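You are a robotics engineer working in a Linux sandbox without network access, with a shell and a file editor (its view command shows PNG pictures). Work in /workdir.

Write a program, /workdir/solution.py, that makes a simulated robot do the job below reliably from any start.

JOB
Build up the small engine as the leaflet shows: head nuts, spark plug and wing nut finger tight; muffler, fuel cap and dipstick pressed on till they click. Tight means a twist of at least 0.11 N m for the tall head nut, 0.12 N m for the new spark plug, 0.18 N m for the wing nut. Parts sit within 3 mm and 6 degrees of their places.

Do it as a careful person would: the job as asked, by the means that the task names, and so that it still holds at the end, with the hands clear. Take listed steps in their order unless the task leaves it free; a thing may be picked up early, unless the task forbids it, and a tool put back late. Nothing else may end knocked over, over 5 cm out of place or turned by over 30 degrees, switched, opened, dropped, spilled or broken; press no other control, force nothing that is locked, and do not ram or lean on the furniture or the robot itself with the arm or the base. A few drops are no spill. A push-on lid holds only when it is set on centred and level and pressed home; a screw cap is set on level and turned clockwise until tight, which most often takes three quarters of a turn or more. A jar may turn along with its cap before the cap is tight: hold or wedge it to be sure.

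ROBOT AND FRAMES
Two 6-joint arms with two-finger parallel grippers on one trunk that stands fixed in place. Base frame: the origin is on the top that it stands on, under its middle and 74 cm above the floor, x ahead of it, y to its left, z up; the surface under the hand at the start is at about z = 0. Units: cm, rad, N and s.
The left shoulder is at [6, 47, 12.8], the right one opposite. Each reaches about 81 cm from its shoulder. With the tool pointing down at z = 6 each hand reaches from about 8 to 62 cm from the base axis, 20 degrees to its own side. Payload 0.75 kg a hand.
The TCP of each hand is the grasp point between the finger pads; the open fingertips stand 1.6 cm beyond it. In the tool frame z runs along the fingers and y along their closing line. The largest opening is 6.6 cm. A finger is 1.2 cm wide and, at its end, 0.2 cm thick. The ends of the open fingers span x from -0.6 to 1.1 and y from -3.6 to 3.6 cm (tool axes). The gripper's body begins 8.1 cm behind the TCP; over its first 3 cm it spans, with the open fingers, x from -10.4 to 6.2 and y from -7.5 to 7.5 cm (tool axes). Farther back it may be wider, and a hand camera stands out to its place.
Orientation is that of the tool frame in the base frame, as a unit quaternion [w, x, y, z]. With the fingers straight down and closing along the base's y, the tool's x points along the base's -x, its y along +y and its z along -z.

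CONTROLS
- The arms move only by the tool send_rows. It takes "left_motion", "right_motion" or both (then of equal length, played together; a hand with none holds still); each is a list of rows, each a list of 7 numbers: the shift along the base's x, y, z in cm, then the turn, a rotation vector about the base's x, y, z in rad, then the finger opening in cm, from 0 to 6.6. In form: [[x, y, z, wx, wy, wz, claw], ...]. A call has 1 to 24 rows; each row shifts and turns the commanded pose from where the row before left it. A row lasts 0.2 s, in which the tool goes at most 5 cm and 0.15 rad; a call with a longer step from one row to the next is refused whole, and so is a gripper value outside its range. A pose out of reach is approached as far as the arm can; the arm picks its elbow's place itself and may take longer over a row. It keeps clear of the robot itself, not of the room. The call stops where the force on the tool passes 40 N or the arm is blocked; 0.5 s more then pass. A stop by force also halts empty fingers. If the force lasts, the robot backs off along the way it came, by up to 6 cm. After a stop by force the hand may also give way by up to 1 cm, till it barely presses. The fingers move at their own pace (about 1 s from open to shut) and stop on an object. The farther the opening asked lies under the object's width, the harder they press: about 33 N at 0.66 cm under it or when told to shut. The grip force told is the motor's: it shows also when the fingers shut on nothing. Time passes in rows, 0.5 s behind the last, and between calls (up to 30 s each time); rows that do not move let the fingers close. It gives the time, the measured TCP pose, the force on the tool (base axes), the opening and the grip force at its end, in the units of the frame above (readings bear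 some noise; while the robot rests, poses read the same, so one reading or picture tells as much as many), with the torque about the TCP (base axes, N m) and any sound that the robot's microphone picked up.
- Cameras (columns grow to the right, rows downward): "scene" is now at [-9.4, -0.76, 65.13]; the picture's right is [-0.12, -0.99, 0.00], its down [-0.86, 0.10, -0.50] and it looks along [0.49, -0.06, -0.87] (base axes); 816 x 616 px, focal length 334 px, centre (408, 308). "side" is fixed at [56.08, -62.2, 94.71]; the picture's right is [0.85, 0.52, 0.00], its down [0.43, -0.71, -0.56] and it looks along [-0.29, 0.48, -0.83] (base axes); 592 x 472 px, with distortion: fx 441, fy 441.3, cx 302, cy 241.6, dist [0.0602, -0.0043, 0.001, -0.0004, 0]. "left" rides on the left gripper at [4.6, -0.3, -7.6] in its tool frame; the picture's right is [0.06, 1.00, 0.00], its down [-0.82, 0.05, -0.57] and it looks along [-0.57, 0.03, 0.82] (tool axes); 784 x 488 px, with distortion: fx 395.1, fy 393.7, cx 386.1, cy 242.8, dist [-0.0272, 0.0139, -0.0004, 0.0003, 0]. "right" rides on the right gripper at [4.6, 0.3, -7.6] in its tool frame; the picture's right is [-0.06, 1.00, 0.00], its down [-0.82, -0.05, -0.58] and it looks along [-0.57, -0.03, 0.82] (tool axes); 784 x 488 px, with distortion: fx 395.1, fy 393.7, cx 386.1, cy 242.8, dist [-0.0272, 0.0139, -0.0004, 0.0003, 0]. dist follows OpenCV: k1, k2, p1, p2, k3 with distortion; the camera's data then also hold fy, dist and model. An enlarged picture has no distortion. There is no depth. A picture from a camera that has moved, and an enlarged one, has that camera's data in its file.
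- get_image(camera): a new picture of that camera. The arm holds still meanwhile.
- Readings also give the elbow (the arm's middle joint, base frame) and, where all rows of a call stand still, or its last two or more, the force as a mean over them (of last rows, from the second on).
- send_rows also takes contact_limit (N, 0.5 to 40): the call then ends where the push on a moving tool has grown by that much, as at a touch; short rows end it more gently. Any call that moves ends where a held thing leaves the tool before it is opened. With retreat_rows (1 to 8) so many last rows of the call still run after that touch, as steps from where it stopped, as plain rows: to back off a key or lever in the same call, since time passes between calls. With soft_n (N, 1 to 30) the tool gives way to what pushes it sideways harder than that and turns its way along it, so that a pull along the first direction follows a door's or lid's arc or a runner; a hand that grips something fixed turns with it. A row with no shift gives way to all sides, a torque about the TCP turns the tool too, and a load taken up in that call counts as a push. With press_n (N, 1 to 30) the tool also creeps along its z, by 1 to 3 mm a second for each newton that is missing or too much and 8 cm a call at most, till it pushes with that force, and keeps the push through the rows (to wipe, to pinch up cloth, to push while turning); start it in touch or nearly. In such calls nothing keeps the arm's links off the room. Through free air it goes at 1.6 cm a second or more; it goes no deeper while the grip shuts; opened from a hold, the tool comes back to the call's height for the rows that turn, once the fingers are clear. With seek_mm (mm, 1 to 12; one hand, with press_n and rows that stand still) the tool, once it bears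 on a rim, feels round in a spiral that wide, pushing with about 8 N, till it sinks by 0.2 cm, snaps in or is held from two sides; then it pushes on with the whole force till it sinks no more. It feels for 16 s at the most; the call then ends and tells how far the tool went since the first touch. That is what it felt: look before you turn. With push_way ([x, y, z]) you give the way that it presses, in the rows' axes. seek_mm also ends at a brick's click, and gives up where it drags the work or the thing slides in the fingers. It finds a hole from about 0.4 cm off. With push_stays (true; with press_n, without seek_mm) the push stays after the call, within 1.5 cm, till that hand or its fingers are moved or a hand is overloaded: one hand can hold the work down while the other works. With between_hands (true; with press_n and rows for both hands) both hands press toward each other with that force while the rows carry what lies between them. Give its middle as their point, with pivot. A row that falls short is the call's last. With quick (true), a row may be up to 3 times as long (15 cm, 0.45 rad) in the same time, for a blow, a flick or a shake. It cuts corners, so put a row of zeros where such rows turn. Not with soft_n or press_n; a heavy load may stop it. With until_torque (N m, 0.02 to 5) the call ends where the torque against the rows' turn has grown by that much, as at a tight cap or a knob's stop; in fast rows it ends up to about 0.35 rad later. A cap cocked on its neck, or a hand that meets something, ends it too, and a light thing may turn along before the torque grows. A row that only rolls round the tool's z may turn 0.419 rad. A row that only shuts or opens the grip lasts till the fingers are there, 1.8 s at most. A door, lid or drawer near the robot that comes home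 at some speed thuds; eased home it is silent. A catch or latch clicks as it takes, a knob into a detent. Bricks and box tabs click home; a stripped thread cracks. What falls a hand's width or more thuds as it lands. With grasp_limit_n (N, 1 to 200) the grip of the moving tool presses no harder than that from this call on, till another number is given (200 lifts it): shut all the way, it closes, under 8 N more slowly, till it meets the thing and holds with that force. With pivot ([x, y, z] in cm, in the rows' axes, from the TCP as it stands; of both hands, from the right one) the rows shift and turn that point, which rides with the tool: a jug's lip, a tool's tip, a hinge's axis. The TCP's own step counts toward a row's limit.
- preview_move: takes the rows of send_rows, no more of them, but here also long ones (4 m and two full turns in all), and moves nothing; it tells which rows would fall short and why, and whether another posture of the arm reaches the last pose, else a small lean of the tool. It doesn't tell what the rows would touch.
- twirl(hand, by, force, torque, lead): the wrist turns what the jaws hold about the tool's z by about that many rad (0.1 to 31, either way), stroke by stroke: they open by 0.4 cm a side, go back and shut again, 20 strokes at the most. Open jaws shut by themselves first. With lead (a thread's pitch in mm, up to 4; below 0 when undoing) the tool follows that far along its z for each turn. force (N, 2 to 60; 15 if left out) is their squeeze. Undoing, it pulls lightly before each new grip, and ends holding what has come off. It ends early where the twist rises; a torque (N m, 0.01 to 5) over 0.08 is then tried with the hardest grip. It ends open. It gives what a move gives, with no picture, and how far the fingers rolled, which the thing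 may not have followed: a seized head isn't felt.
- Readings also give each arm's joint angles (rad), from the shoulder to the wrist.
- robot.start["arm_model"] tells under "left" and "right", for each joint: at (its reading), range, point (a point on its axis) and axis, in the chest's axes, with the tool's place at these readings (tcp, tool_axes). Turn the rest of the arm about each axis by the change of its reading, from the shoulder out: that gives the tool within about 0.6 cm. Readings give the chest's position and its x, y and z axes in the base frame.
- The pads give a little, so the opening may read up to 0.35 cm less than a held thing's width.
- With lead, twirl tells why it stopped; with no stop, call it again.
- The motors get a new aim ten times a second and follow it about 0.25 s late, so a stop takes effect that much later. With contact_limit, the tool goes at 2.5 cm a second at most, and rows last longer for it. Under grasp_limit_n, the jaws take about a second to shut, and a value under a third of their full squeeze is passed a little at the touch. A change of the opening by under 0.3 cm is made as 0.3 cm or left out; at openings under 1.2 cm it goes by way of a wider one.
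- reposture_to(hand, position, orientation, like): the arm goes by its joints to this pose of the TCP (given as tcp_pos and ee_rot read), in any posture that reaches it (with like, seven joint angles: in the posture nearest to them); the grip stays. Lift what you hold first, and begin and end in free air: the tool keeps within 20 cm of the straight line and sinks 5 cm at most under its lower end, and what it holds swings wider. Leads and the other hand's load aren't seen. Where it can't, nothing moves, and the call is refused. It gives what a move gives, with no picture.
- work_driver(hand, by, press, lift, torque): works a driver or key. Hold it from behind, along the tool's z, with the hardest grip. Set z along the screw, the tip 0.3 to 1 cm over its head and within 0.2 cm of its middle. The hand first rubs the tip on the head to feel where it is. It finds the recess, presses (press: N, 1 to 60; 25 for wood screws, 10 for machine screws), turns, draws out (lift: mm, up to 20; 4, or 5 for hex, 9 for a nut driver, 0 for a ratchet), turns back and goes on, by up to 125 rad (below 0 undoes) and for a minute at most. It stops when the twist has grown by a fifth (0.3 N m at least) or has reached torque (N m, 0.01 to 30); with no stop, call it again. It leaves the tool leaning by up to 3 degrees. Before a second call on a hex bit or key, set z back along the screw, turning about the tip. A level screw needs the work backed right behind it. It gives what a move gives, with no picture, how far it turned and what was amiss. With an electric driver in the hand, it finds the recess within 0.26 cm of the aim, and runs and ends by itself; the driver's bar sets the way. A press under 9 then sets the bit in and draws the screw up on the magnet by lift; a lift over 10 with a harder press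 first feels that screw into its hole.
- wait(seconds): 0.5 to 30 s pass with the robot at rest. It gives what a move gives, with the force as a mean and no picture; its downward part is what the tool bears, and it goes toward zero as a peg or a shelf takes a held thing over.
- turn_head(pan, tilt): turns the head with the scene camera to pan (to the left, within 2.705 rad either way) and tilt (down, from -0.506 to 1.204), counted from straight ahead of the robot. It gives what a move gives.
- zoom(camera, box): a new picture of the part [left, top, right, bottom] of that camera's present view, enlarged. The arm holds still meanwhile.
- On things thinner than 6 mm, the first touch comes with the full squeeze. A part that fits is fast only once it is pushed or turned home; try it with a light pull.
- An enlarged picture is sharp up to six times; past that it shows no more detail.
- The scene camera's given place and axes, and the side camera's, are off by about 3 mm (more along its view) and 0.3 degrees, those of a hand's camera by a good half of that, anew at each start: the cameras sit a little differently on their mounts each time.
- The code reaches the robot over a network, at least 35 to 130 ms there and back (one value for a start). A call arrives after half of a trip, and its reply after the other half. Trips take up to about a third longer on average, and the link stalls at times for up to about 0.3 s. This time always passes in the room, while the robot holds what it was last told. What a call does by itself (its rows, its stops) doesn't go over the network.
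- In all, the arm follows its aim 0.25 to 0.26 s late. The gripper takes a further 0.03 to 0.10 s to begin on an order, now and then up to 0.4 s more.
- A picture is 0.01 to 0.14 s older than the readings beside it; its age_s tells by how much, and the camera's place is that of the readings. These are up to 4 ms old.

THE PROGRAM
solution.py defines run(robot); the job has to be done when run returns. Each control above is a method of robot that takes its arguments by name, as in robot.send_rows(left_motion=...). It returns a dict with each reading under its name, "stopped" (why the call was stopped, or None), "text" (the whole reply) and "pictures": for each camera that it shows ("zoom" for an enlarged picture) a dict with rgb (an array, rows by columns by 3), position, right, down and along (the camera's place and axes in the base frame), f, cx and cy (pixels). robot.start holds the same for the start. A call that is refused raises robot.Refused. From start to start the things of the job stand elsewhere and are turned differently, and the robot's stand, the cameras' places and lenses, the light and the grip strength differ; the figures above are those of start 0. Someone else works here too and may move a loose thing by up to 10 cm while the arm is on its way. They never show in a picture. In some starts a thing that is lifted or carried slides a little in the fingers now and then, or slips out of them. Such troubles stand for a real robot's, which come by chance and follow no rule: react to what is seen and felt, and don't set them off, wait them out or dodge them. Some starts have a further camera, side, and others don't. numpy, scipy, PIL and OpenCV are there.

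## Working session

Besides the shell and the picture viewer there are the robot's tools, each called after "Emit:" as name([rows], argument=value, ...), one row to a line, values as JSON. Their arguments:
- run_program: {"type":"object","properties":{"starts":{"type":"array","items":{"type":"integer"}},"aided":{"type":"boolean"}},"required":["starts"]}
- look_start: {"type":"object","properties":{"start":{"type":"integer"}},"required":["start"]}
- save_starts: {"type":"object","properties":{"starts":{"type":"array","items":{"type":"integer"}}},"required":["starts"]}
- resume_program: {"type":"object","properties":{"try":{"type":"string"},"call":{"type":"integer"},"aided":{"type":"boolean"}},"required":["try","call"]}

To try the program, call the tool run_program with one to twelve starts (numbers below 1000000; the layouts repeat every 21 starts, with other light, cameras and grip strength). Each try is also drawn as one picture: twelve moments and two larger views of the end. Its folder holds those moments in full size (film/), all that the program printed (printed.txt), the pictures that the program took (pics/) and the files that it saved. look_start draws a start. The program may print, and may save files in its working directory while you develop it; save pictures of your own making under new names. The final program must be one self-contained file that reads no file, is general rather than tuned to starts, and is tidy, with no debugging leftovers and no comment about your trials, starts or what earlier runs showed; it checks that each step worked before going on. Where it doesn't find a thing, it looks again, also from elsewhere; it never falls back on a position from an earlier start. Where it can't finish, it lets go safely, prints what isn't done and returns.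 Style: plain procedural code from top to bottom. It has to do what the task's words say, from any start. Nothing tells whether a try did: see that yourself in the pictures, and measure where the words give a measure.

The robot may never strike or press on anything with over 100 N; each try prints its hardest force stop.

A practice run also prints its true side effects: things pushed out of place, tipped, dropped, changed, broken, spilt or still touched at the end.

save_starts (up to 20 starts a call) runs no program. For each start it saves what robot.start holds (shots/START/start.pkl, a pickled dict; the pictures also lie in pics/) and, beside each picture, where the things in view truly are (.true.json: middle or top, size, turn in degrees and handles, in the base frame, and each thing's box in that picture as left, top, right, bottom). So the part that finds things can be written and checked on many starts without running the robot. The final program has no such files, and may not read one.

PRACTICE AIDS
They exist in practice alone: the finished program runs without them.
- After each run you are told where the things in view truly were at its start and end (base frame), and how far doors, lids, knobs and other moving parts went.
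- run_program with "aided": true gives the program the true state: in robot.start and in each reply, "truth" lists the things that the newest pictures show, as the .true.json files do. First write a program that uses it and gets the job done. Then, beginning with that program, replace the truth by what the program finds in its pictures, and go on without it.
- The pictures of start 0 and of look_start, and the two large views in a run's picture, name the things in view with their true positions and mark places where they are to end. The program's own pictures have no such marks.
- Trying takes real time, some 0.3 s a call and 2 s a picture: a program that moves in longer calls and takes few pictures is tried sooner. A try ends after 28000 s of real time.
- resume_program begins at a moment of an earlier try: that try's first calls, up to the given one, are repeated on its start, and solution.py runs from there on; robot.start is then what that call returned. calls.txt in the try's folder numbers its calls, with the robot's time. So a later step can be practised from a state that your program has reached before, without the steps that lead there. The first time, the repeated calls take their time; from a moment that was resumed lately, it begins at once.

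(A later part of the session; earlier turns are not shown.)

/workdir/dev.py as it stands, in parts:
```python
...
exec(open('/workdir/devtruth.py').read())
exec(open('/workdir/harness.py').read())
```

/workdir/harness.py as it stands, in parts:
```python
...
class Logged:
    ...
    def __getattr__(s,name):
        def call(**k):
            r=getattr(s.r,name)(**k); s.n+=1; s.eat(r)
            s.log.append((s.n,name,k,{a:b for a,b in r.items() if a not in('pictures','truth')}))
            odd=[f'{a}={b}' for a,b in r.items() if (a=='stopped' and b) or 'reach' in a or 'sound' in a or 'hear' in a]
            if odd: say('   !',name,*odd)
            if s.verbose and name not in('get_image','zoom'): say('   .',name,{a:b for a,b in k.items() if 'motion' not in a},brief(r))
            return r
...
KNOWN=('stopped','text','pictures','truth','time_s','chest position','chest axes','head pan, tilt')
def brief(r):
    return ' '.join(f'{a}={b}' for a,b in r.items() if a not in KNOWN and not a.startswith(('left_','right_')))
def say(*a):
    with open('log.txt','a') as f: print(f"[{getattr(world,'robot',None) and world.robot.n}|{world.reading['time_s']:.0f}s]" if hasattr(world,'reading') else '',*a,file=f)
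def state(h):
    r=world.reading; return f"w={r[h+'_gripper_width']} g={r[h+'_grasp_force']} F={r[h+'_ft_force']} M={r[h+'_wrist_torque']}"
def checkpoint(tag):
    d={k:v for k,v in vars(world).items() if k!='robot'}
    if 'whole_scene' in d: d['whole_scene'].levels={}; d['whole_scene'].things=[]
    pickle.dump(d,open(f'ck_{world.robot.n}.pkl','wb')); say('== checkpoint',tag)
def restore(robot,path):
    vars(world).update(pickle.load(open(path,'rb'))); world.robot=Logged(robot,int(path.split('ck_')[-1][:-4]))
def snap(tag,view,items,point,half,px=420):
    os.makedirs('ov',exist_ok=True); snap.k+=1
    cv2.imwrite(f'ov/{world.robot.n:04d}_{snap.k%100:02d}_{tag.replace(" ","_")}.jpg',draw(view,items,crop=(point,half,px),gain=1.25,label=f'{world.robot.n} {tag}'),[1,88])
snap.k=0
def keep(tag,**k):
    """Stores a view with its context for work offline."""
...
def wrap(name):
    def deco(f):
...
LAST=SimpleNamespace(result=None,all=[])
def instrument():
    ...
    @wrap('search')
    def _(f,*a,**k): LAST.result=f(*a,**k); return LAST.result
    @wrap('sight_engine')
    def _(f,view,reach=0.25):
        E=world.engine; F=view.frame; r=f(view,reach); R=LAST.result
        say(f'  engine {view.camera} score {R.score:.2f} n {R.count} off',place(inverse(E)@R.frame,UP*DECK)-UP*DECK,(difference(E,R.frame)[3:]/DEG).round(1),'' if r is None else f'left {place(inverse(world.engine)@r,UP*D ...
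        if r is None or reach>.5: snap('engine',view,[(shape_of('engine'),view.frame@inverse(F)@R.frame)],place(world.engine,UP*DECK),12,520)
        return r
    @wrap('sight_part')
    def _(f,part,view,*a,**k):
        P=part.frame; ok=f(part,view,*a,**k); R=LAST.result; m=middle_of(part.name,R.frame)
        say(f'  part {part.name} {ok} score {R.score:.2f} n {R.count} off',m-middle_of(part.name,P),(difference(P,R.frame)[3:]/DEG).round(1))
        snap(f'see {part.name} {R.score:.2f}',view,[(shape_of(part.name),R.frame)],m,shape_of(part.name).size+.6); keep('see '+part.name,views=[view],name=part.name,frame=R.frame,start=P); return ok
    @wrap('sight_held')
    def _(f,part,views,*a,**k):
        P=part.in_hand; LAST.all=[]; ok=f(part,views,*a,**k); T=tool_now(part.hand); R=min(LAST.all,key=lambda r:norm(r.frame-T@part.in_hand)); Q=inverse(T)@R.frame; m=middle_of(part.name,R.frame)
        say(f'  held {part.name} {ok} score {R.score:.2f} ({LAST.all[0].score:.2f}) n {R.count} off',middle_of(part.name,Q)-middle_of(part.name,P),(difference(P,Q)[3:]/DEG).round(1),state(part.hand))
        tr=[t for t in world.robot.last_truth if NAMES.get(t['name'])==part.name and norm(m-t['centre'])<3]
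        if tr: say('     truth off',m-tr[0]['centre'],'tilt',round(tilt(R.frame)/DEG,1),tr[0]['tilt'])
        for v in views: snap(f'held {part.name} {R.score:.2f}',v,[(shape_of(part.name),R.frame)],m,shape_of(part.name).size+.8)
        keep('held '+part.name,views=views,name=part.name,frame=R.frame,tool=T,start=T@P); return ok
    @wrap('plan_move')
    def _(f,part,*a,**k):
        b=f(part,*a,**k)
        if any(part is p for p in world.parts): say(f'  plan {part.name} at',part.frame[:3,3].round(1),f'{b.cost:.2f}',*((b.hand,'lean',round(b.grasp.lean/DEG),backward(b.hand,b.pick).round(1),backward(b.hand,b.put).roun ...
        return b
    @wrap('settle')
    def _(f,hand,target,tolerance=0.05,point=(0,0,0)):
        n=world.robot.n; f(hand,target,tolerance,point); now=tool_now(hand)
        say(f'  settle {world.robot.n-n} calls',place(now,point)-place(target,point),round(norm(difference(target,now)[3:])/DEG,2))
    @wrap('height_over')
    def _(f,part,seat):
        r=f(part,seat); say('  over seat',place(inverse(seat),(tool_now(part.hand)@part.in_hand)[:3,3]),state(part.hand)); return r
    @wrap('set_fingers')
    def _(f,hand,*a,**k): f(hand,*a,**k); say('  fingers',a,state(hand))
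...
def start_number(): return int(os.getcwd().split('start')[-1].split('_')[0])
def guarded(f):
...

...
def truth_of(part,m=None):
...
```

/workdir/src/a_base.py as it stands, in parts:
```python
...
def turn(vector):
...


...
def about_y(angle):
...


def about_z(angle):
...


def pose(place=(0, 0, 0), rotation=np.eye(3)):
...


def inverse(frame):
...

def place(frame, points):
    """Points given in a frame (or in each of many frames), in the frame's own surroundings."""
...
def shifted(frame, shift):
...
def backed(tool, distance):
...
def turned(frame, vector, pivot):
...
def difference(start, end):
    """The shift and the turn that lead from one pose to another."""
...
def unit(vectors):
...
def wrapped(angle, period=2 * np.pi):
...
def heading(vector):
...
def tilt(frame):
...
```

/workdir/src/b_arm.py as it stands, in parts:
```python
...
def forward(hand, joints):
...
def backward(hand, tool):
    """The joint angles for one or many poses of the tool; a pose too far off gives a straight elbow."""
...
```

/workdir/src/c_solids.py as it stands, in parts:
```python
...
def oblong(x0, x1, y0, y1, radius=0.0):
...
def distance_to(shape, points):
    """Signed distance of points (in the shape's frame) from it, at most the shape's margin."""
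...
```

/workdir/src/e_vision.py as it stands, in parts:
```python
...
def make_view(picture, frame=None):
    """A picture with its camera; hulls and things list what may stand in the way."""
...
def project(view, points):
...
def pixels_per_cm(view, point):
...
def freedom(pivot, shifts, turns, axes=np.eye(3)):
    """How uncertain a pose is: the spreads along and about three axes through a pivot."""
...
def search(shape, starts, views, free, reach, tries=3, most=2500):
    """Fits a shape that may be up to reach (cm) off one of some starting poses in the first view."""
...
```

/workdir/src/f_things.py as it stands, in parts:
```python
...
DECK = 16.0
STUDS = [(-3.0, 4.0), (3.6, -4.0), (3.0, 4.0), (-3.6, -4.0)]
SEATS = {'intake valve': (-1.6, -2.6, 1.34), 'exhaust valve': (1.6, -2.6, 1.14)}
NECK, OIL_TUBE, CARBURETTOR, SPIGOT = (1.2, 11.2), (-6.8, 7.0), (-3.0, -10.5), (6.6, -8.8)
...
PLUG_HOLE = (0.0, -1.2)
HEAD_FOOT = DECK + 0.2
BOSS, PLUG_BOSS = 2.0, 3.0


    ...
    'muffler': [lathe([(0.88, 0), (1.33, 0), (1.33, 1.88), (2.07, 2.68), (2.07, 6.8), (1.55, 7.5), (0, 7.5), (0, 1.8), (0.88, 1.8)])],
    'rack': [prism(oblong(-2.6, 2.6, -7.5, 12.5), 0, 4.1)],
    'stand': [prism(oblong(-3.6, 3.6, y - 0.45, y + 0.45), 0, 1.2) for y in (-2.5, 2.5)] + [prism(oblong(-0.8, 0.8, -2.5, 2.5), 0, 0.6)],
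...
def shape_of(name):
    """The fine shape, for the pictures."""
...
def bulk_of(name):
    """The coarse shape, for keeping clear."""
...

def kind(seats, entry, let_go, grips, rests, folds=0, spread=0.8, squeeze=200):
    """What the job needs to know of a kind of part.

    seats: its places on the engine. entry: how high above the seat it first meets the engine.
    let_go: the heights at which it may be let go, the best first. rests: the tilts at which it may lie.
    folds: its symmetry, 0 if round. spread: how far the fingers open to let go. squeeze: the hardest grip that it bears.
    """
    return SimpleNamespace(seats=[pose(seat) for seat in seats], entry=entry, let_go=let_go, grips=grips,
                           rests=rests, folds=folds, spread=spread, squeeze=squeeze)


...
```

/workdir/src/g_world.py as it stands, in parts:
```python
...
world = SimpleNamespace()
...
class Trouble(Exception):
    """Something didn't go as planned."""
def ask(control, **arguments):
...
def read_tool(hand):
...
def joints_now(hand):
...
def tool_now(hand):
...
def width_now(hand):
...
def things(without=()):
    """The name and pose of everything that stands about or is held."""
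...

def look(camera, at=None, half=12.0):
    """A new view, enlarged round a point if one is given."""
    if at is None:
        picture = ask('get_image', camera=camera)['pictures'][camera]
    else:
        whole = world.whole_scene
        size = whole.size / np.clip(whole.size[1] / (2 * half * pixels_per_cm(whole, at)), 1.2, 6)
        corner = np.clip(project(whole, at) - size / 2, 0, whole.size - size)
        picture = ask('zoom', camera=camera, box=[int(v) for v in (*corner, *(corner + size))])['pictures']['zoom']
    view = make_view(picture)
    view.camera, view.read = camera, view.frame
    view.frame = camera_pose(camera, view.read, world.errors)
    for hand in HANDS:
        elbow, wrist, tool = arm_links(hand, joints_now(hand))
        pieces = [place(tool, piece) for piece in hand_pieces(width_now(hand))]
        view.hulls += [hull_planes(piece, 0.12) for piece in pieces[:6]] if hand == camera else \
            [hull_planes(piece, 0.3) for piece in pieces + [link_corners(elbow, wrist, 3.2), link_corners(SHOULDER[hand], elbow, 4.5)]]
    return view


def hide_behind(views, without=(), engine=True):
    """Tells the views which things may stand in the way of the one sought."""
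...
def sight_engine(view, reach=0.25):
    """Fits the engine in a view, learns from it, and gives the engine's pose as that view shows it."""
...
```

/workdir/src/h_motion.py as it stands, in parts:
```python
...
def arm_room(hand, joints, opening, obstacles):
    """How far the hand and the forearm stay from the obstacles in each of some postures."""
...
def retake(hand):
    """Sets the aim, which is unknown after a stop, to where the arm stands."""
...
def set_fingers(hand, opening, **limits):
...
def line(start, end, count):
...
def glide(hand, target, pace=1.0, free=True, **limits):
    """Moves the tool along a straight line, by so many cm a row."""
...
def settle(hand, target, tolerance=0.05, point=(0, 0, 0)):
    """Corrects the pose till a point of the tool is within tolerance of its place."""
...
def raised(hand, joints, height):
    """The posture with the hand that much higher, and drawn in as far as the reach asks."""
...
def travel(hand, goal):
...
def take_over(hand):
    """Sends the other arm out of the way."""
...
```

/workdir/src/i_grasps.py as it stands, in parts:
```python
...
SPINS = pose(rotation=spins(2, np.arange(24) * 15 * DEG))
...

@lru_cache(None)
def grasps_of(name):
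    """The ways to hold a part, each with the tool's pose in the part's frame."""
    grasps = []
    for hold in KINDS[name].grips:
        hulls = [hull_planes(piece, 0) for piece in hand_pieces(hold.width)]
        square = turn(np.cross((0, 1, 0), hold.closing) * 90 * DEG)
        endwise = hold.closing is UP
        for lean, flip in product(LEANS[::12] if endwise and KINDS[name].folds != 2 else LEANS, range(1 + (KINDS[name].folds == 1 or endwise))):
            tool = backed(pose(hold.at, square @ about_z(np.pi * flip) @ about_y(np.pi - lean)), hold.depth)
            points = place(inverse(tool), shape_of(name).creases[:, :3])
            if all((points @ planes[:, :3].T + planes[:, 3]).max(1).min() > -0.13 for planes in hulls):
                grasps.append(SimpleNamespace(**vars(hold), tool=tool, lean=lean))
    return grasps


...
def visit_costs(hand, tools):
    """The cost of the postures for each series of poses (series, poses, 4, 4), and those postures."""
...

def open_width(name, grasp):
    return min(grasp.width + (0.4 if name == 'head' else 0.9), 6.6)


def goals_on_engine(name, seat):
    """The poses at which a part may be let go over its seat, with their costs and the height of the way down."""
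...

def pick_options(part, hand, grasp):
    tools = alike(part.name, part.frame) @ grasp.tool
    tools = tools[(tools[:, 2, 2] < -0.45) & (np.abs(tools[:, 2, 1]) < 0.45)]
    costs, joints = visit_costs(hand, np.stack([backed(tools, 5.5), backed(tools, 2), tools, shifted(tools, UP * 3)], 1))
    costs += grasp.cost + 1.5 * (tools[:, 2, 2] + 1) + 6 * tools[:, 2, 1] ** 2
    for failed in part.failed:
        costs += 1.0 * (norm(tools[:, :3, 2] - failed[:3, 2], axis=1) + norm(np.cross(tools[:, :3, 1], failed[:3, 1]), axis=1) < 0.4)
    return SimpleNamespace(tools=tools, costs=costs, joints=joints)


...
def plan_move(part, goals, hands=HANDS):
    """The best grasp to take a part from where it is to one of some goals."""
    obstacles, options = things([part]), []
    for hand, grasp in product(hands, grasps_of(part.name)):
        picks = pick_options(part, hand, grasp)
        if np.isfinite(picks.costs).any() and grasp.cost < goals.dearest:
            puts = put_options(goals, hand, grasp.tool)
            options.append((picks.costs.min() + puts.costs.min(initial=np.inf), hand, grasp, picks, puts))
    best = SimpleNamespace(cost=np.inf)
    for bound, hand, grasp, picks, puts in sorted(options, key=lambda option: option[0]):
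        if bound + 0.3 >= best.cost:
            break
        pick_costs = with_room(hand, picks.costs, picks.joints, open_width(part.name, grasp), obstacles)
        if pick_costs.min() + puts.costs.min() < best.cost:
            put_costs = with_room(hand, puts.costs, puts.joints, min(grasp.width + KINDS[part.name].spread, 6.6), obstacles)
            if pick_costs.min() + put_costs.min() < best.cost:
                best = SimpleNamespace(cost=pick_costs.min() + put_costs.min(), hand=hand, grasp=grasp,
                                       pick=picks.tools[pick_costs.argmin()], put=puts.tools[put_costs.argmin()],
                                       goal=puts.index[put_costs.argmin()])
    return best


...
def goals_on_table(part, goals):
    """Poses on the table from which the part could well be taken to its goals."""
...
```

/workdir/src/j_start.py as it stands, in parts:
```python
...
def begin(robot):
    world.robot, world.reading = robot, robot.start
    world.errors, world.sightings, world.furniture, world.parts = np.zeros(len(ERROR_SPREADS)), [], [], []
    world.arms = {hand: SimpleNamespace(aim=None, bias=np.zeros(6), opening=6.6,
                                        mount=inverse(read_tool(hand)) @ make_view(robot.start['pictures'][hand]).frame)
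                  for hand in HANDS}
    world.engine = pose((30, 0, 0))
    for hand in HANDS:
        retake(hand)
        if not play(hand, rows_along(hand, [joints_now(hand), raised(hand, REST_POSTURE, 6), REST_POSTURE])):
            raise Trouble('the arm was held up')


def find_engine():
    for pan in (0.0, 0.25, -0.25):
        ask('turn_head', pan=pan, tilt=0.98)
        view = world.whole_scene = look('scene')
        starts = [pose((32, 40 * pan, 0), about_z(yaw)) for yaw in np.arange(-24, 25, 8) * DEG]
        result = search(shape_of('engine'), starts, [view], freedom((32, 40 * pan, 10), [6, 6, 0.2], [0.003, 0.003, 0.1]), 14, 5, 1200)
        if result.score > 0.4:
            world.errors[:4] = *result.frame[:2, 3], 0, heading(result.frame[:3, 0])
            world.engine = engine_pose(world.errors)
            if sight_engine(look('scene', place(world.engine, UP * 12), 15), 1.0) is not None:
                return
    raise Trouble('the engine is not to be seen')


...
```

```bash
cd /workdir
python3 - <<'E'
s=open('src/f_things.py').read()
a=s.index('def kind(')
s=s[:a]+'''def kind(seats, entry, let_go, grips, rests, folds=0, spread=0.8, squeeze=200, stop=0.0, thread=None, top=None):
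    """What the job needs to know of a kind of part.

    seats: its places on the engine. entry: how high above the seat it first meets the engine.
    let_go: the heights at which it may be let go, the best first. rests: the tilts at which it may lie.
    folds: its symmetry, 0 if round. spread: how far the fingers open to let go. squeeze: the hardest grip that it bears.
    stop: how high it stays until it is screwed down along its thread, or pressed home on its top.
    """
    return SimpleNamespace(seats=[pose(seat) for seat in seats], entry=entry, let_go=let_go, grips=grips, rests=rests,
                           folds=folds, spread=spread, squeeze=squeeze, stop=stop, thread=thread, top=top)


def grip(at, width, depth, cost=0.0, closing=(0, 1, 0), sink=0.0):
    """A place on a part (or a height on its axis) that is held so far beyond the TCP.

    Dear grips only serve to shift the part. In a narrow gap, the fingers sink further once they are nearly shut.
    """
    return SimpleNamespace(at=np.array(at if np.ndim(at) else UP * at, float), width=width, depth=depth, cost=cost,
                           closing=closing, sink=sink)


def thread(pitch, twist, hold):
    """A thread's pitch, the twist (N m) to which it is tightened, and the grip for turning."""
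    return SimpleNamespace(pitch=pitch, twist=twist, hold=hold)


DEAR, CROSSWISE = 2.0, (1, 0, 0)


def valve_kind(name, lean, radius):
    grips = [grip(3.9, 0.58, 1.25), grip(3.4, 0.58, 1.25, 0.1), grip(3.7, 0.58, 1.42, 0.6), grip(4.8, 0.58, 1.3, 0.8),
             grip(1.8, 0.58, 1.42, DEAR), grip(6.85, 2 * radius, 1.2, DEAR)]
    return kind([(*SEATS[name][:2], DECK - 7)], 6.0, [4.4, 4.9, 3.5], grips, [lean, 180], spread=2 * radius)


KINDS = {
    'intake valve': valve_kind('intake valve', 82.3, 1.2),
    'exhaust valve': valve_kind('exhaust valve', 84.0, 1.0),
    'dowel sleeve': kind([(*stud, DECK - 0.7) for stud in STUDS[:2]], 3.93, [0.4, 0.9, 1.6],
                         [grip(0.85, 1.2, 1.25), grip(0.85, 1.2, 1.42, 0.5), grip(0.7, 1.4, 1.3, DEAR, UP)], [0, 90]),
    'gasket': kind([(0, 0, DECK)], 3.23, [0.35, 0.9],
                   [grip((0, 4.42, 0.1), 1.55, 1.3), grip((0, -4.3, 0.1), 1.8, 1.3)] +
                   [grip((x, 1.3, 0.1), 2.35, 1.3, 0, CROSSWISE) for x in (-3.52, 3.52)], [0], 1, 0.6, 15),
    'head': kind([(0, 0, HEAD_FOOT)], 3.03, [0.0], [grip((0, -0.08, 2.75), 4.94, 1.35, sink=0.45)], [0], 1, 0.1),
    'head nut': kind([(*stud, HEAD_FOOT + BOSS) for stud in STUDS], 1.03, [0.45],
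                     [grip(1.9, 1.73, 1.15), grip(1.9, 1.73, 1.35, 0.5), grip(1.4, 2.8, 1.25, DEAR, UP)], [0, 97, 180], 6,
                     stop=0.72, thread=thread(0.125, 0.2, grip(1.9, 1.73, 0.85))),
    'spark plug': kind([(*PLUG_HOLE, HEAD_FOOT + PLUG_BOSS - 1.3)], 1.3, [0.6], [grip(2.2, 2.3, 1.1)], [0, 90], 6,
                       stop=0.9, thread=thread(0.125, 0.22, grip(2.1, 2.42, 0.95))),
    'pan': kind([(*CARBURETTOR, 15.0)], 5.2, [0.0], [grip(0.8, 5.8, 1.1), grip(0.8, 5.8, 1.35, 0.5)], [0, 180]),
    'element': kind([(*CARBURETTOR, 15.3)], 4.9, [0.0], [grip(3.2, 5.1, 1.0)], [0, 90], squeeze=15),
    'lid': kind([(*CARBURETTOR, 18.0)], 1.3, [0.0], [grip(0.65, 5.8, 1.2), grip(0.65, 5.8, 1.4, 0.5)], [0, 180]),
    'wing nut': kind([(*CARBURETTOR, 19.2)], 1.0, [0.45],
                     [grip(1.25, 3.6, 1.15, 0, CROSSWISE), grip(0.46, 0.92, 1.25, DEAR, UP)], [0, 90], 2,
                     stop=0.7, thread=thread(0.1, 0.28, grip(1.25, 3.6, 0.7, 0, CROSSWISE))),
    'strainer': kind([(*NECK, 12.7)], 3.0, [0.5, 1.0], [grip(3.1, 3.4, 1.2)], [0, 97, 180], squeeze=15),
    'fuel cap': kind([(*NECK, 14.45)], 1.25, [0.3], [grip(1.1, 4.6, 1.0)], [0, 180], stop=0.5, top=1.75),
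    'dipstick': kind([(*OIL_TUBE, 5.3)], 8.2, [0.4], [grip(9.2, 2.32, 0.9)], [83], stop=0.6, top=10.4),
    'muffler': kind([(*SPIGOT, 12.8)], 1.7, [0.5], [grip(4.2, 4.14, 0.7), grip(5.6, 4.14, 0.7, 0.2)], [0, 90, 180], stop=0.7, top=7.5),
}
'''
open('src/f_things.py','w').write(s)

s=open('src/g_world.py').read()
a=s.index('def look('); b=s.index('    view = make_view(picture)')
s=s[:a]+'''def lens_view(camera, frame):
    """What a camera would show from a pose, without the picture."""
    return SimpleNamespace(**{**vars(world.lenses[camera]), 'frame': frame, 'hulls': [], 'things': []})


def look(camera, at=None, half=12.0):
    """A new view, enlarged round a point if one is given."""
    if at is None:
        picture = ask('get_image', camera=camera)['pictures'][camera]
    else:
        whole = lens_view(camera, tool_now(camera) @ world.arms[camera].mount if camera in HANDS else world.lenses[camera].frame)
        size = whole.size / np.clip(whole.size[1] / (2 * half * pixels_per_cm(whole, at)), 1.2, 6)
        corner = np.clip(project(whole, at) - size / 2, 0, whole.size - size)
        picture = ask('zoom', camera=camera, box=[int(v) for v in (*corner, *(corner + size))])['pictures']['zoom']
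'''+s[b:]
open('src/g_world.py','w').write(s)

s=open('src/j_start.py').read()
s=s.replace('''    world.arms = {hand: SimpleNamespace(aim=None, bias=np.zeros(6), opening=6.6,
                                        mount=inverse(read_tool(hand)) @ make_view(robot.start['pictures'][hand]).frame)
                  for hand in HANDS}''','''    world.lenses = {hand: make_view(robot.start['pictures'][hand]) for hand in HANDS}
    world.arms = {hand: SimpleNamespace(aim=None, bias=np.zeros(6), opening=6.6, mount=inverse(read_tool(hand)) @ world.lenses[hand].frame)
                  for hand in HANDS}''').replace("view = world.whole_scene = look('scene')","view = world.lenses['scene'] = look('scene')")
open('src/j_start.py','w').write(s)

s=open('src/i_grasps.py').read()
s=s.replace('''@lru_cache(None)
def grasps_of''','''def gripping(hold, lean=0.0, flip=0):
    """The tool's pose in the part's frame for a grip, leaning from the part's axis."""
    square = turn(np.cross((0, 1, 0), hold.closing) * 90 * DEG)
    return backed(pose(hold.at, square @ about_z(np.pi * flip) @ about_y(np.pi - lean)), hold.depth)


@lru_cache(None)
def grasps_of''').replace('''        square = turn(np.cross((0, 1, 0), hold.closing) * 90 * DEG)
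        endwise''','''        endwise''').replace("tool = backed(pose(hold.at, square @ about_z(np.pi * flip) @ about_y(np.pi - lean)), hold.depth)","tool = gripping(hold, lean, flip)")
s=s.replace('''def open_width(name, grasp):
    return min(grasp.width + (0.4 if name == 'head' else 0.9), 6.6)''','''def open_width(grasp):
    return min(grasp.width + (0.4 if grasp.sink else 0.9), 6.6)''').replace('open_width(part.name, grasp)','open_width(grasp)')
s=s.replace("shifted(tools, UP * 3)], 1))","shifted(tools, UP * lift_of(part))], 1))")
s=s.replace('''def pick_options(''','''def lift_of(part):
    """How far a part has to go straight up to come free."""
    for name, frame in world.furniture:
        if name == 'rack' and distance_to(bulk_of(name), place(inverse(frame), part.frame[:3, 3])) < 0:
            return RACK_TOP + 1.2 - part.frame[2, 3]
    on_seat = part.seat is not None and norm(place(inverse(world.engine @ part.seat), part.frame[:3, 3])[:2]) < 0.8 and part.frame[2, 3] > 4
    return 1.5 + on_seat * max(part.seat[2, 3] + KINDS[part.name].entry - part.frame[2, 3], 0) if on_seat else 1.5


def pick_options(''')
open('src/i_grasps.py','w').write(s)
s=open('src/f_things.py').read()
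s=s.replace("BOSS, PLUG_BOSS = 2.0, 3.0","BOSS, PLUG_BOSS = 2.0, 3.0\nRACK_TOP = 4.1").replace("oblong(-2.6, 2.6, -7.5, 12.5), 0, 4.1)","oblong(-2.6, 2.6, -7.5, 12.5), 0, RACK_TOP)")
open('src/f_things.py','w').write(s)
E
cat > src/k_handling.py <<'E'


# ---------------------------------------------------------------- seeing a part from close by

FINE = [0.2, 0.15, 0.1, 0.07, 0.05, 0.04]


def new_part(name, frame):
    return SimpleNamespace(name=name, frame=frame, hand=None, in_hand=None, failed=[], seat=None, done=False)


def middle_of(name, frame):
    return place(frame, shape_of(name).middle)


def twins(name, frame):
    """A pose, and for a hexagon also the one that is turned on by half a face."""
    return list(frame @ SPINS[:3 if KINDS[name].folds == 6 else 1:2])


def resting_freedom(name, frame, reach):
    spin = min(0.3 * reach, 0.2) if KINDS[name].folds or tilt(frame) > 0.5 else 0.0
    return freedom(middle_of(name, frame), [reach, reach, 0.15], [0.012, 0.012, spin])


def sight_part(part, start, views, reach):
    """Fits a part that stands about in some views, the newest first; tells whether it is there."""
    hide_behind(views, [part])
    result = search(shape_of(part.name), twins(part.name, start), views, resting_freedom(part.name, start, reach * 0.6), reach)
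    if result.score > 0.4 and result.count > 20:
        part.frame = result.frame
        return True
    return False


def sight_held(part, views, fresh=False):
    """Fits a part in the fingers. It likely sits as before, but for what the closing fingers did to it."""
    hide_behind(views, [part])
    tool, shape = tool_now(part.hand), shape_of(part.name)
    before, pivot, axes = tool @ part.in_hand, place(tool, UP * 1.1), tool[:3, :3]
    free = freedom(pivot, [0.06, 0.08, 0.06], [0.04, 0.03, 0.04], axes) if fresh else \
        freedom(pivot, [0.03, 0.02, 0.03], [0.005, 0.012, 0.005], axes)
    result = max((fit(shape, start, views, free, FINE[0 if fresh else 3:]) for start in twins(part.name, before)[:1 + fresh]),
                 key=lambda found: found.score)
    starts = [start for angle in (0, -0.1, 0.1, -0.2, 0.2, -0.3, 0.3) for start in twins(part.name, turned(before, axes[:, 1] * angle, pivot))]
    slid = search(shape, starts, views, freedom(pivot, [0.3, 0.08, 0.3], [0.04, 0.1, 0.04], axes), 1.0)
    if slid.score > result.score + 0.08:
        result = slid
    if result.score < 0.3 or result.count < 15 or width_now(part.hand) < 0.2:
        raise Trouble(f'the {part.name} is not in the hand')
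    part.in_hand = inverse(tool) @ result.frame


def seat_in_view(part, view):
    """The part's seat as a view of the engine shows it."""
    engine = sight_engine(view)
    return (world.engine if engine is None else engine) @ part.seat


def sight_seated(part, view, highest):
    """Fits a part on or above its seat; gives its height, or None if it isn't there."""
    kind, shape = KINDS[part.name], shape_of(part.name)
    seat = unspun(part.name, seat_in_view(part, view), part.frame)
    hide_behind([view], [part])
    turns = np.arange(6 if kind.folds == 6 else 1) * 10 * DEG
    play = 0.12 if part.name in ('element', 'strainer') else 0.04
    free = freedom(middle_of(part.name, seat), [play, play, 0.4], [0.015, 0.015, 0.15 if kind.folds > 1 else 0.01])
    starts = [shifted(seat, UP * height) @ pose(rotation=about_z(angle)) for height in np.arange(0, highest + 0.3, 0.4) for angle in turns]
    result = search(shape, starts, [view], free, 0.3, 4)
    if result.score < 0.35 or result.count < 15:
        return None
    part.frame = result.frame
    return place(inverse(seat), result.frame[:3, 3])[2]


# ---------------------------------------------------------------- taking and putting

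NUDGES = [(0, 0), (0, 0), (0.11, 0), (-0.11, 0), (0.22, 0), (-0.22, 0), (0, 0.11), (0, -0.11)]


def unspun(name, target, frame):
    """The target, turned about its axis as the frame is, if the part's spin makes no difference."""
    if KINDS[name].folds == 1:
        return target
    rotation = (inverse(target) @ frame)[:3, :3]
    return target @ pose(rotation=about_z(np.arctan2(rotation[1, 0] - rotation[0, 1], rotation[0, 0] + rotation[1, 1])))


def carried_along(name, before, after):
    """The least motion that takes a part from one pose to another."""
    return (after if KINDS[name].folds == 2 else unspun(name, after, before)) @ inverse(before)


def tool_for(part, target, like):
    """The tool's pose, nearest to another one, that brings the held part to a target."""
    return unspun(part.name, target, like @ part.in_hand) @ inverse(part.in_hand)


def take(part, plan):
    """Picks a part up; if it lies so that the plan no longer serves, tells so and leaves it."""
    hand, grasp, arm, start = plan.hand, plan.grasp, world.arms[plan.hand], part.frame
    take_over(hand)
    arm.opening = min(open_width(grasp) + 1.0, 6.6)
    travel(hand, backward(hand, backed(plan.pick, 5.5)))
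    views = []
    for back in (2.8, 0):
        views.insert(0, look(hand))
        if not sight_part(part, start, views, 1.5):
            part.frame = None
            raise Trouble(f'the {part.name} is not where it was')
        pick = carried_along(part.name, start, part.frame) @ plan.pick
        if back and arm_room(hand, backward(hand, line(backed(pick, 4), pick, 4)), open_width(grasp), things([part])).min() < -0.05:
            return False
        arm.opening = open_width(grasp)
        glide(hand, backed(pick, back), 0.8)
        settle(hand, backed(pick, back), 0.06 if grasp.sink else 0.1, UP * TIP)
    part.failed.append(pick)
    if grasp.sink:
        set_fingers(hand, 0, grasp_limit_n=3)
        glide(hand, backed(pick, -grasp.sink), 0.15, False)
    set_fingers(hand, 0, grasp_limit_n=KINDS[part.name].squeeze)
    tool, lift = tool_now(hand), lift_of(part)
    part.hand, part.in_hand = hand, inverse(tool) @ part.frame
    part.in_hand[1, 3] -= place(part.in_hand, grasp.at)[1]
    glide(hand, shifted(tool, UP * lift), 0.5, False)
    sight_held(part, [look(hand)], True)
    return True


def height_over(part, seat):
    return place(inverse(seat), (tool_now(part.hand) @ part.in_hand)[:3, 3])[2]


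def lower_into(part, put, lowest):
    """Brings the held part over its seat and down to a height above it; where it catches, tries again close by."""
    hand, kind = part.hand, KINDS[part.name]
    travel(hand, backward(hand, tool_for(part, shifted(world.engine @ part.seat, UP * (kind.entry + 1.5)), put)))
    for attempt, nudge in enumerate(NUDGES):
        for above in (0.8, 0.25)[attempt > 0:]:
            views = [look(hand)] + [look('scene', place(world.engine, part.seat[:3, 3] + UP * kind.entry), 6) for _ in range(attempt > 0)]
            seat = [seat_in_view(part, view) for view in views[::-1]][-1]
            sight_held(part, views, attempt == 1)
            ahead = unit((seat[:3, 3] - views[0].frame[:3, 3]) * [1, 1, 0])
            target = shifted(seat, nudge[0] * ahead + nudge[1] * np.cross(UP, ahead))
            settle(hand, tool_for(part, shifted(target, UP * (kind.entry + above)), put), 0.04 + 0.1 * above, part.in_hand[:3, 3])
        for height in sorted({max(kind.entry - 0.7, lowest), lowest}, reverse=True):
            glide(hand, tool_for(part, shifted(target, UP * height), put), 0.25, False)
            if height_over(part, seat) > max(height, kind.stop) + min(0.35, (kind.entry - kind.stop) / 2):
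                break
        else:
            return shifted(seat, UP * kind.stop)
        glide(hand, tool_for(part, shifted(target, UP * (kind.entry + 0.8)), put), 0.5, False)
    raise Trouble(f'the {part.name} does not go in')


def let_go(part, frame):
    hand = part.hand
    frame = unspun(part.name, frame, tool_now(hand) @ part.in_hand)
    set_fingers(hand, width_now(hand) + 0.3 + KINDS[part.name].spread)
    part.hand, part.frame, part.failed = None, frame, []
    glide(hand, backed(tool_now(hand), 3.5), 0.7)


def put_down(part, put, target):
    """Sets the held part on the table."""
    hand = part.hand
    travel(hand, backward(hand, tool_for(part, shifted(target, UP * 3), put)))
    sight_held(part, [look(hand)])
    glide(hand, tool_for(part, shifted(target, UP * 0.5), put), 0.6)
    glide(hand, tool_for(part, shifted(target, -UP * 0.15), put), 0.2, False)
    let_go(part, shifted(target, -UP * 0.1))


def bring(part):
    """Takes a part, by way of the table if it lies awkwardly, and sets it on its seat; gives the hand that did it."""
    for _ in range(6):
        goals = goals_on_engine(part.name, part.seat)
        plan = plan_move(part, goals)
        if plan.cost > 4.5:
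            table = goals_on_table(part, goals)
            first = plan_move(part, table)
            if first.cost + 1 < plan.cost:
                if take(part, first):
                    put_down(part, first.put, table.frames[first.goal])
                continue
        if np.isfinite(plan.cost) and take(part, plan):
            let_go(part, lower_into(part, plan.put, goals.heights[plan.goal]))
            return plan.hand
    raise Trouble(f'there is no way to take the {part.name}')


# ---------------------------------------------------------------- screwing and pressing

def twist_now(hand):
    """The torque against a clockwise turn, the wrist's friction included."""
    return -np.dot(world.reading[hand + '_wrist_torque'], tool_now(hand)[:3, 2])


def roll(hand, angle, opening, pace=0.41, **limits):
    """Sets the fingers, then turns the last joint alone; tells if it got through."""
    arm, count = world.arms[hand], int(abs(angle) / pace) + 1
    arm.opening = opening
    rows = [[0.0] * 6 + [opening]] + [[0.0] * 3 + (forward(hand, arm.aim)[:3, 2] * angle / count).tolist() + [opening]] * count
    for first in range(0, len(rows), 24):
        if ask('send_rows', **{hand + '_motion': rows[first:first + 24]}, **limits)['stopped']:
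            retake(hand)
            return False
    arm.aim = arm.aim + angle * np.eye(6)[5]
    return True


def from_above(part, hold, opening, lean_cost, sweep):
    """The hand and the pose for a grip along a part's axis, leaning no more than the reach asks."""
    point, options = place(part.frame, hold.at), []
    for hand, lean in product(HANDS, np.array([0, 2, 3, 4, 5, 6.5, 10, 15, 22]) * DEG):
        axis = np.cross(UP, unit((SHOULDER[hand] - point) * [1, 1, 0]))
        tools = np.array([turned(frame @ gripping(hold), axis * lean, point) for frame in part.frame @ SPINS[::24 // (KINDS[part.name].folds or 8)]])
        costs, joints = visit_costs(hand, tools[:, None])
        room = arm_room(hand, joints[:, 0], opening, things([part]))
        costs += lean_cost * lean + np.where((room.min() if sweep else room) > 0, 0, 10) + 0.1 * np.abs(joints[:, 0, 5] + sweep)
        options.append((costs.min(), hand, tools[costs.argmin()]))
    cost, hand, tool = min(options, key=lambda option: option[0])
    if cost > 10:
        raise Trouble(f'the {part.name} is out of reach')
    return hand, tool


def hover_over(part, hand, tool):
    """Goes to just above a pose at a part on its seat and looks; gives the corrected pose and the part's height."""
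    start, kind = part.frame, KINDS[part.name]
    take_over(hand)
    joints = backward(hand, tool)
    travel(hand, raised(hand, joints, 3))
    height = sight_seated(part, look(hand), kind.entry)
    if height is None:
        part.frame = None
        raise Trouble(f'the {part.name} is not on its place')
    spin = heading((inverse(start) @ part.frame)[:3, 0]) * bool(kind.folds)
    spin = wrapped(spin, 2 * np.pi / (kind.folds or 1))
    return shifted(tool, part.frame[:3, 3] - start[:3, 3]) @ pose(rotation=about_z(-spin)), height


def holds_twist(hand, least):
    """Turns on in small steps, and tells whether the twist grows to the least."""
    for _ in range(7):
        if twist_now(hand) > least:
            return True
        if world.arms[hand].aim[5] < 2.9:
            roll(hand, 3.5 * DEG, 0.0)
    return False


def screw_down(part):
    """Turns a part down its thread, stroke by stroke, until it is tight."""
    kind = KINDS[part.name]
    thread, face = kind.thread, 2 * np.pi / kind.folds
    opening, stroke = thread.hold.width + 0.75, face * (5.4 // face)
    hand, tool = from_above(part, thread.hold, opening, 25, stroke / 2)
    arm = world.arms[hand]
    arm.opening = opening
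    tool, height = hover_over(part, hand, tool)
    joints = backward(hand, tool)
    glide(hand, backed(tool, 1.2), 0.6)
    settle(hand, tool, 0.07, UP)
    roll(hand, 0.1, opening, grasp_limit_n=200)
    friction = twist_now(hand)
    roll(hand, -0.1, opening)
    friction = np.clip((friction - twist_now(hand)) / 2, 0.05, 0.2)
    tight, first = False, height
    while not tight and height > -0.35:
        before = joints_now(hand)[5]
        through = roll(hand, stroke / 2 - arm.aim[5], 0.0, 0.41 if height > 0.25 else 0.13, until_torque=0.15)
        if not through or twist_now(hand) > friction + 0.08:
            tight = holds_twist(hand, friction + thread.twist)
        height -= max(joints_now(hand)[5] - before, 0.5) * thread.pitch / (2 * np.pi)
        roll(hand, 0 if tight else -face * ((arm.aim[5] + stroke / 2 + 0.15) // face), opening)
        joints[5] = joints_now(hand)[5]
        settle(hand, shifted(forward(hand, joints), UP * (max(height, 0) - first)), 0.12, UP)
    travel(hand, raised(hand, joints_now(hand), 3))
    return hand if tight else None


def press_home(part):
    """Pushes a part down with the shut fingers until it clicks."""
    hand, tool = from_above(part, grip(KINDS[part.name].top, 0, TIP), 0.0, 3, 0)
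    world.arms[hand].opening = 2.0
    tool, height = hover_over(part, hand, tool)
    set_fingers(hand, 0, grasp_limit_n=200)
    settle(hand, shifted(tool, UP * 0.3), 0.1, UP * TIP)
    for force in (12, 20, 28):
        reply = ask('send_rows', **{hand + '_motion': [[0.0] * 7] * 10}, press_n=force, push_way=[0, 0, -1])
        say('press', force, place(inverse(part.frame), place(tool_now(hand), UP * TIP)), state(hand), brief(reply))
    retake(hand)
    world.arms[hand].opening = 2.0
    travel(hand, raised(hand, joints_now(hand), 3.5))
    return hand


def fit_on(part):
    kind = KINDS[part.name]
    hand = bring(part)
    height = sight_seated(part, look(hand), kind.entry)
    checkpoint('on ' + part.name)
    if kind.thread:
        hand = screw_down(part)
    if kind.top:
        hand = press_home(part)
    if kind.stop and hand:
        height = sight_seated(part, look(hand), kind.entry)
    truth_of(part)
    part.done = True
    checkpoint('done ' + part.name)
E
python3 - <<'E'
s=open('/workdir/harness.py').read()
s=s.replace("    if 'whole_scene' in d: d['whole_scene'].levels={}; d['whole_scene'].things=[]\n","    for v in d['lenses'].values(): v.levels={}; v.things=[]\n")
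s=s.replace("world.robot=Logged(robot,int(path.split('ck_')[-1][:-4]))","""world.robot=Logged(robot,int(path.split('ck_')[-1][:-4]))
    if not hasattr(world,'lenses'):
        st=pickle.load(open(f'/workdir/shots/{start_number()}/start.pkl','rb')); world.lenses={h:make_view(st['pictures'][h]) for h in HANDS}; world.lenses['scene']=vars(world).pop('whole_scene')
    for p in world.parts: vars(p).setdefault('done',False)""")
a=s.index("    @wrap('sight_part')"); b=s.index("    @wrap('plan_move')")
s=s[:a]+'''    @wrap('sight_part')
    def _(f,part,P,views,*a,**k):
        ok=f(part,P,views,*a,**k); R=LAST.result; m=middle_of(part.name,R.frame)
        say(f'  part {part.name} {ok} score {R.score:.2f} n {R.count} off',m-middle_of(part.name,P),(difference(P,unspun(part.name,R.frame,P) if KINDS[part.name].folds!=2 else R.frame)[3:]/DEG).round(1))
        snap(f'see {part.name} {R.score:.2f}',views[0],[(shape_of(part.name),R.frame)],m,shape_of(part.name).size+.6); keep('see '+part.name,views=views,name=part.name,frame=R.frame,start=P); return ok
    @wrap('sight_seated')
    def _(f,part,view,*a,**k):
        P=part.frame; h=f(part,view,*a,**k); R=LAST.result; m=middle_of(part.name,R.frame)
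        say(f'  seated {part.name} {h if h is None else round(h,2)} score {R.score:.2f} n {R.count} at',place(inverse(world.engine@part.seat),R.frame[:3,3]),'tilt',round(tilt(R.frame)/DEG,1))
        snap(f'set {part.name} {R.score:.2f}',view,[(shape_of(part.name),R.frame)],m,shape_of(part.name).size+1.2); keep('set '+part.name,views=[view],name=part.name,frame=R.frame,start=P); return h
    @wrap('sight_held')
    def _(f,part,views,*a,**k):
        P=part.in_hand; LAST.all=[]; T=tool_now(part.hand)
        try: f(part,views,*a,**k)
        finally:
            R=min(LAST.all,key=lambda r:norm(r.frame-T@part.in_hand)); Q=inverse(T)@R.frame; m=middle_of(part.name,R.frame)
            say(f'  held {part.name} score {R.score:.2f} ({LAST.all[0].score:.2f}/{LAST.result.score:.2f}) n {R.count} off',middle_of(part.name,Q)-middle_of(part.name,P),(difference(P,unspun(part.name,Q,P))[3:]/DEG).round(1),f'w={width_now(part.hand)}')
            for v in views: snap(f'held {part.name} {R.score:.2f}',v,[(shape_of(part.name),R.frame)],m,shape_of(part.name).size+.8)
            keep('held '+part.name,views=views,name=part.name,frame=R.frame,tool=T,start=T@P)
    @wrap('roll')
    def _(f,hand,angle,opening,*a,**k):
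        q=joints_now(hand)[5]; ok=f(hand,angle,opening,*a,**k)
        if opening==0: say(f'  roll {joints_now(hand)[5]-q:.2f}/{angle:.2f} twist {twist_now(hand):.2f} w={width_now(hand)}',place(inverse(world.engine),place(tool_now(hand),UP)),round(180-tilt(tool_now(hand))/DEG,1))
        return ok
'''+s[b:]
s=s.replace("odd=[f'{a}={b}' for","odd=[f'{a}={str(b)[:110]}' for")
s=s.replace("if a not in KNOWN and not a.startswith(('left_','right_'))","if a not in KNOWN and not a.startswith(('left_','right_')) and 'joints allow' not in a")
open('/workdir/harness.py','w').write(s)
E
cat > solution.py <<'E'
import sys; sys.path.insert(0,'/workdir')
exec(open('/workdir/dev.py').read())
def run(robot):
    instrument()
    def job():
        restore(robot,'/workdir/runs/014_start6/ck_205.pkl')
        nuts=[p for p in world.parts if p.name=='head nut']; p=[p for p in nuts if p.frame[2,3]>10][0]; p.seat=KINDS['head nut'].seats[0]
        p.frame=unspun(p.name,shifted(world.engine@p.seat,UP*.72),p.frame)
        h=screw_down(p); say('tight',h); sight_seated(p,look('left'),1); truth_of(p); p.done=True; checkpoint('nut1')
        for name,seat in [('head nut',s) for s in KINDS['head nut'].seats[1:]]+[('spark plug',KINDS['spark plug'].seats[0])]:
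            goals=goals_on_engine(name,seat)
            p=min((p for p in world.parts if p.name==name and not p.done),key=lambda p:plan_move(p,goals).cost); p.seat=seat
            fit_on(p)
    guarded(job)
E
python3 -c "exec(open('dev.py').read()); print(len(grasps_of('head nut')))"
```

```text
104
```

Emit:
resume_program(try="014_start6", call=205, aided=true)

```text
start 6: the program ran to its end; ended at 697 s after 200 calls; force stops 1, the hardest at 44 N; side effects: sv nut1 is still touched; picture: runs/020_start6/film.png
truly, at the start (base frame, cm): intake valve middle [34.3, -23.5, 0.7], turned -171.0 degrees; exhaust valve middle [42.2, -7.1, 0.7], turned -113.0 degrees; dowel sleeve middle [12.1, 4.5, 0.7], turned 107.0 degrees; dowel sleeve middle [15.3, 22.7, 0.7], turned -72.0 degrees; copper head gasket middle [40.6, 30.6, 1.3], turned -71.0 degrees; cylinder head middle [23.9, 27.5, 1.5], turned -75.0 degrees; air cleaner pan middle [51.2, 0.2, 0.7], turned 20.0 degrees; pleated element middle [15.9, -15.8, 1.8], turned 127.0 degrees; air cleaner lid middle [24.4, -38.9, 0.6], turned 0.0 degrees; tank strainer middle [9.2, 30.8, 1.6], turned 27.0 degrees; tall head nut middle [45.8, 8.5, 0.9], turned -170.0 degrees; tall head nut middle [11.3, 14.0, 0.9], turned 95.0 degrees; tall head nut middle [30.1, -17.6, 0.9], turned -116.0 degrees; tall head nut middle [41.1, -0.5, 0.9], turned -160.0 degrees; new spark plug middle [40.9, -29.5, 6.4], turned -88.0 degrees; wing nut middle [24.9, -18.4, 0.8], turned -117.0 degrees
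truly, at the end (base frame, cm): intake valve middle [34.3, -23.5, 0.8], turned -171.0 degrees; exhaust valve middle [42.2, -7.1, 0.7], turned -113.0 degrees; copper head gasket middle [27.0, 2.4, 16.1], turned -90.0 degrees; cylinder head middle [27.0, 2.4, 17.6], turned -90.0 degrees; air cleaner pan middle [51.2, 0.2, 0.7], turned 20.0 degrees; pleated element middle [15.9, -15.8, 1.8], turned 127.0 degrees; air cleaner lid middle [24.4, -38.9, 0.6], turned 0.0 degrees; tank strainer middle [9.2, 30.8, 1.6], turned 27.0 degrees; tall head nut middle [24.0, 6.5, 19.6], turned 156.0 degrees; tall head nut middle [30.0, 6.5, 19.6], turned 30.0 degrees; tall head nut middle [30.6, -1.5, 19.6], turned -54.0 degrees; tall head nut middle [41.1, -0.5, 0.9], turned -160.0 degrees; new spark plug middle [40.9, -29.5, 6.4], turned -88.0 degrees; wing nut middle [24.9, -18.4, 0.8], turned -117.0 degrees; muffler middle [23.8, 38.4, 2.1], turned 15.0 degrees; fuel cap middle [45.9, 18.1, 1.0], turned 51.0 degrees
Trouble('the arm was held up')
```

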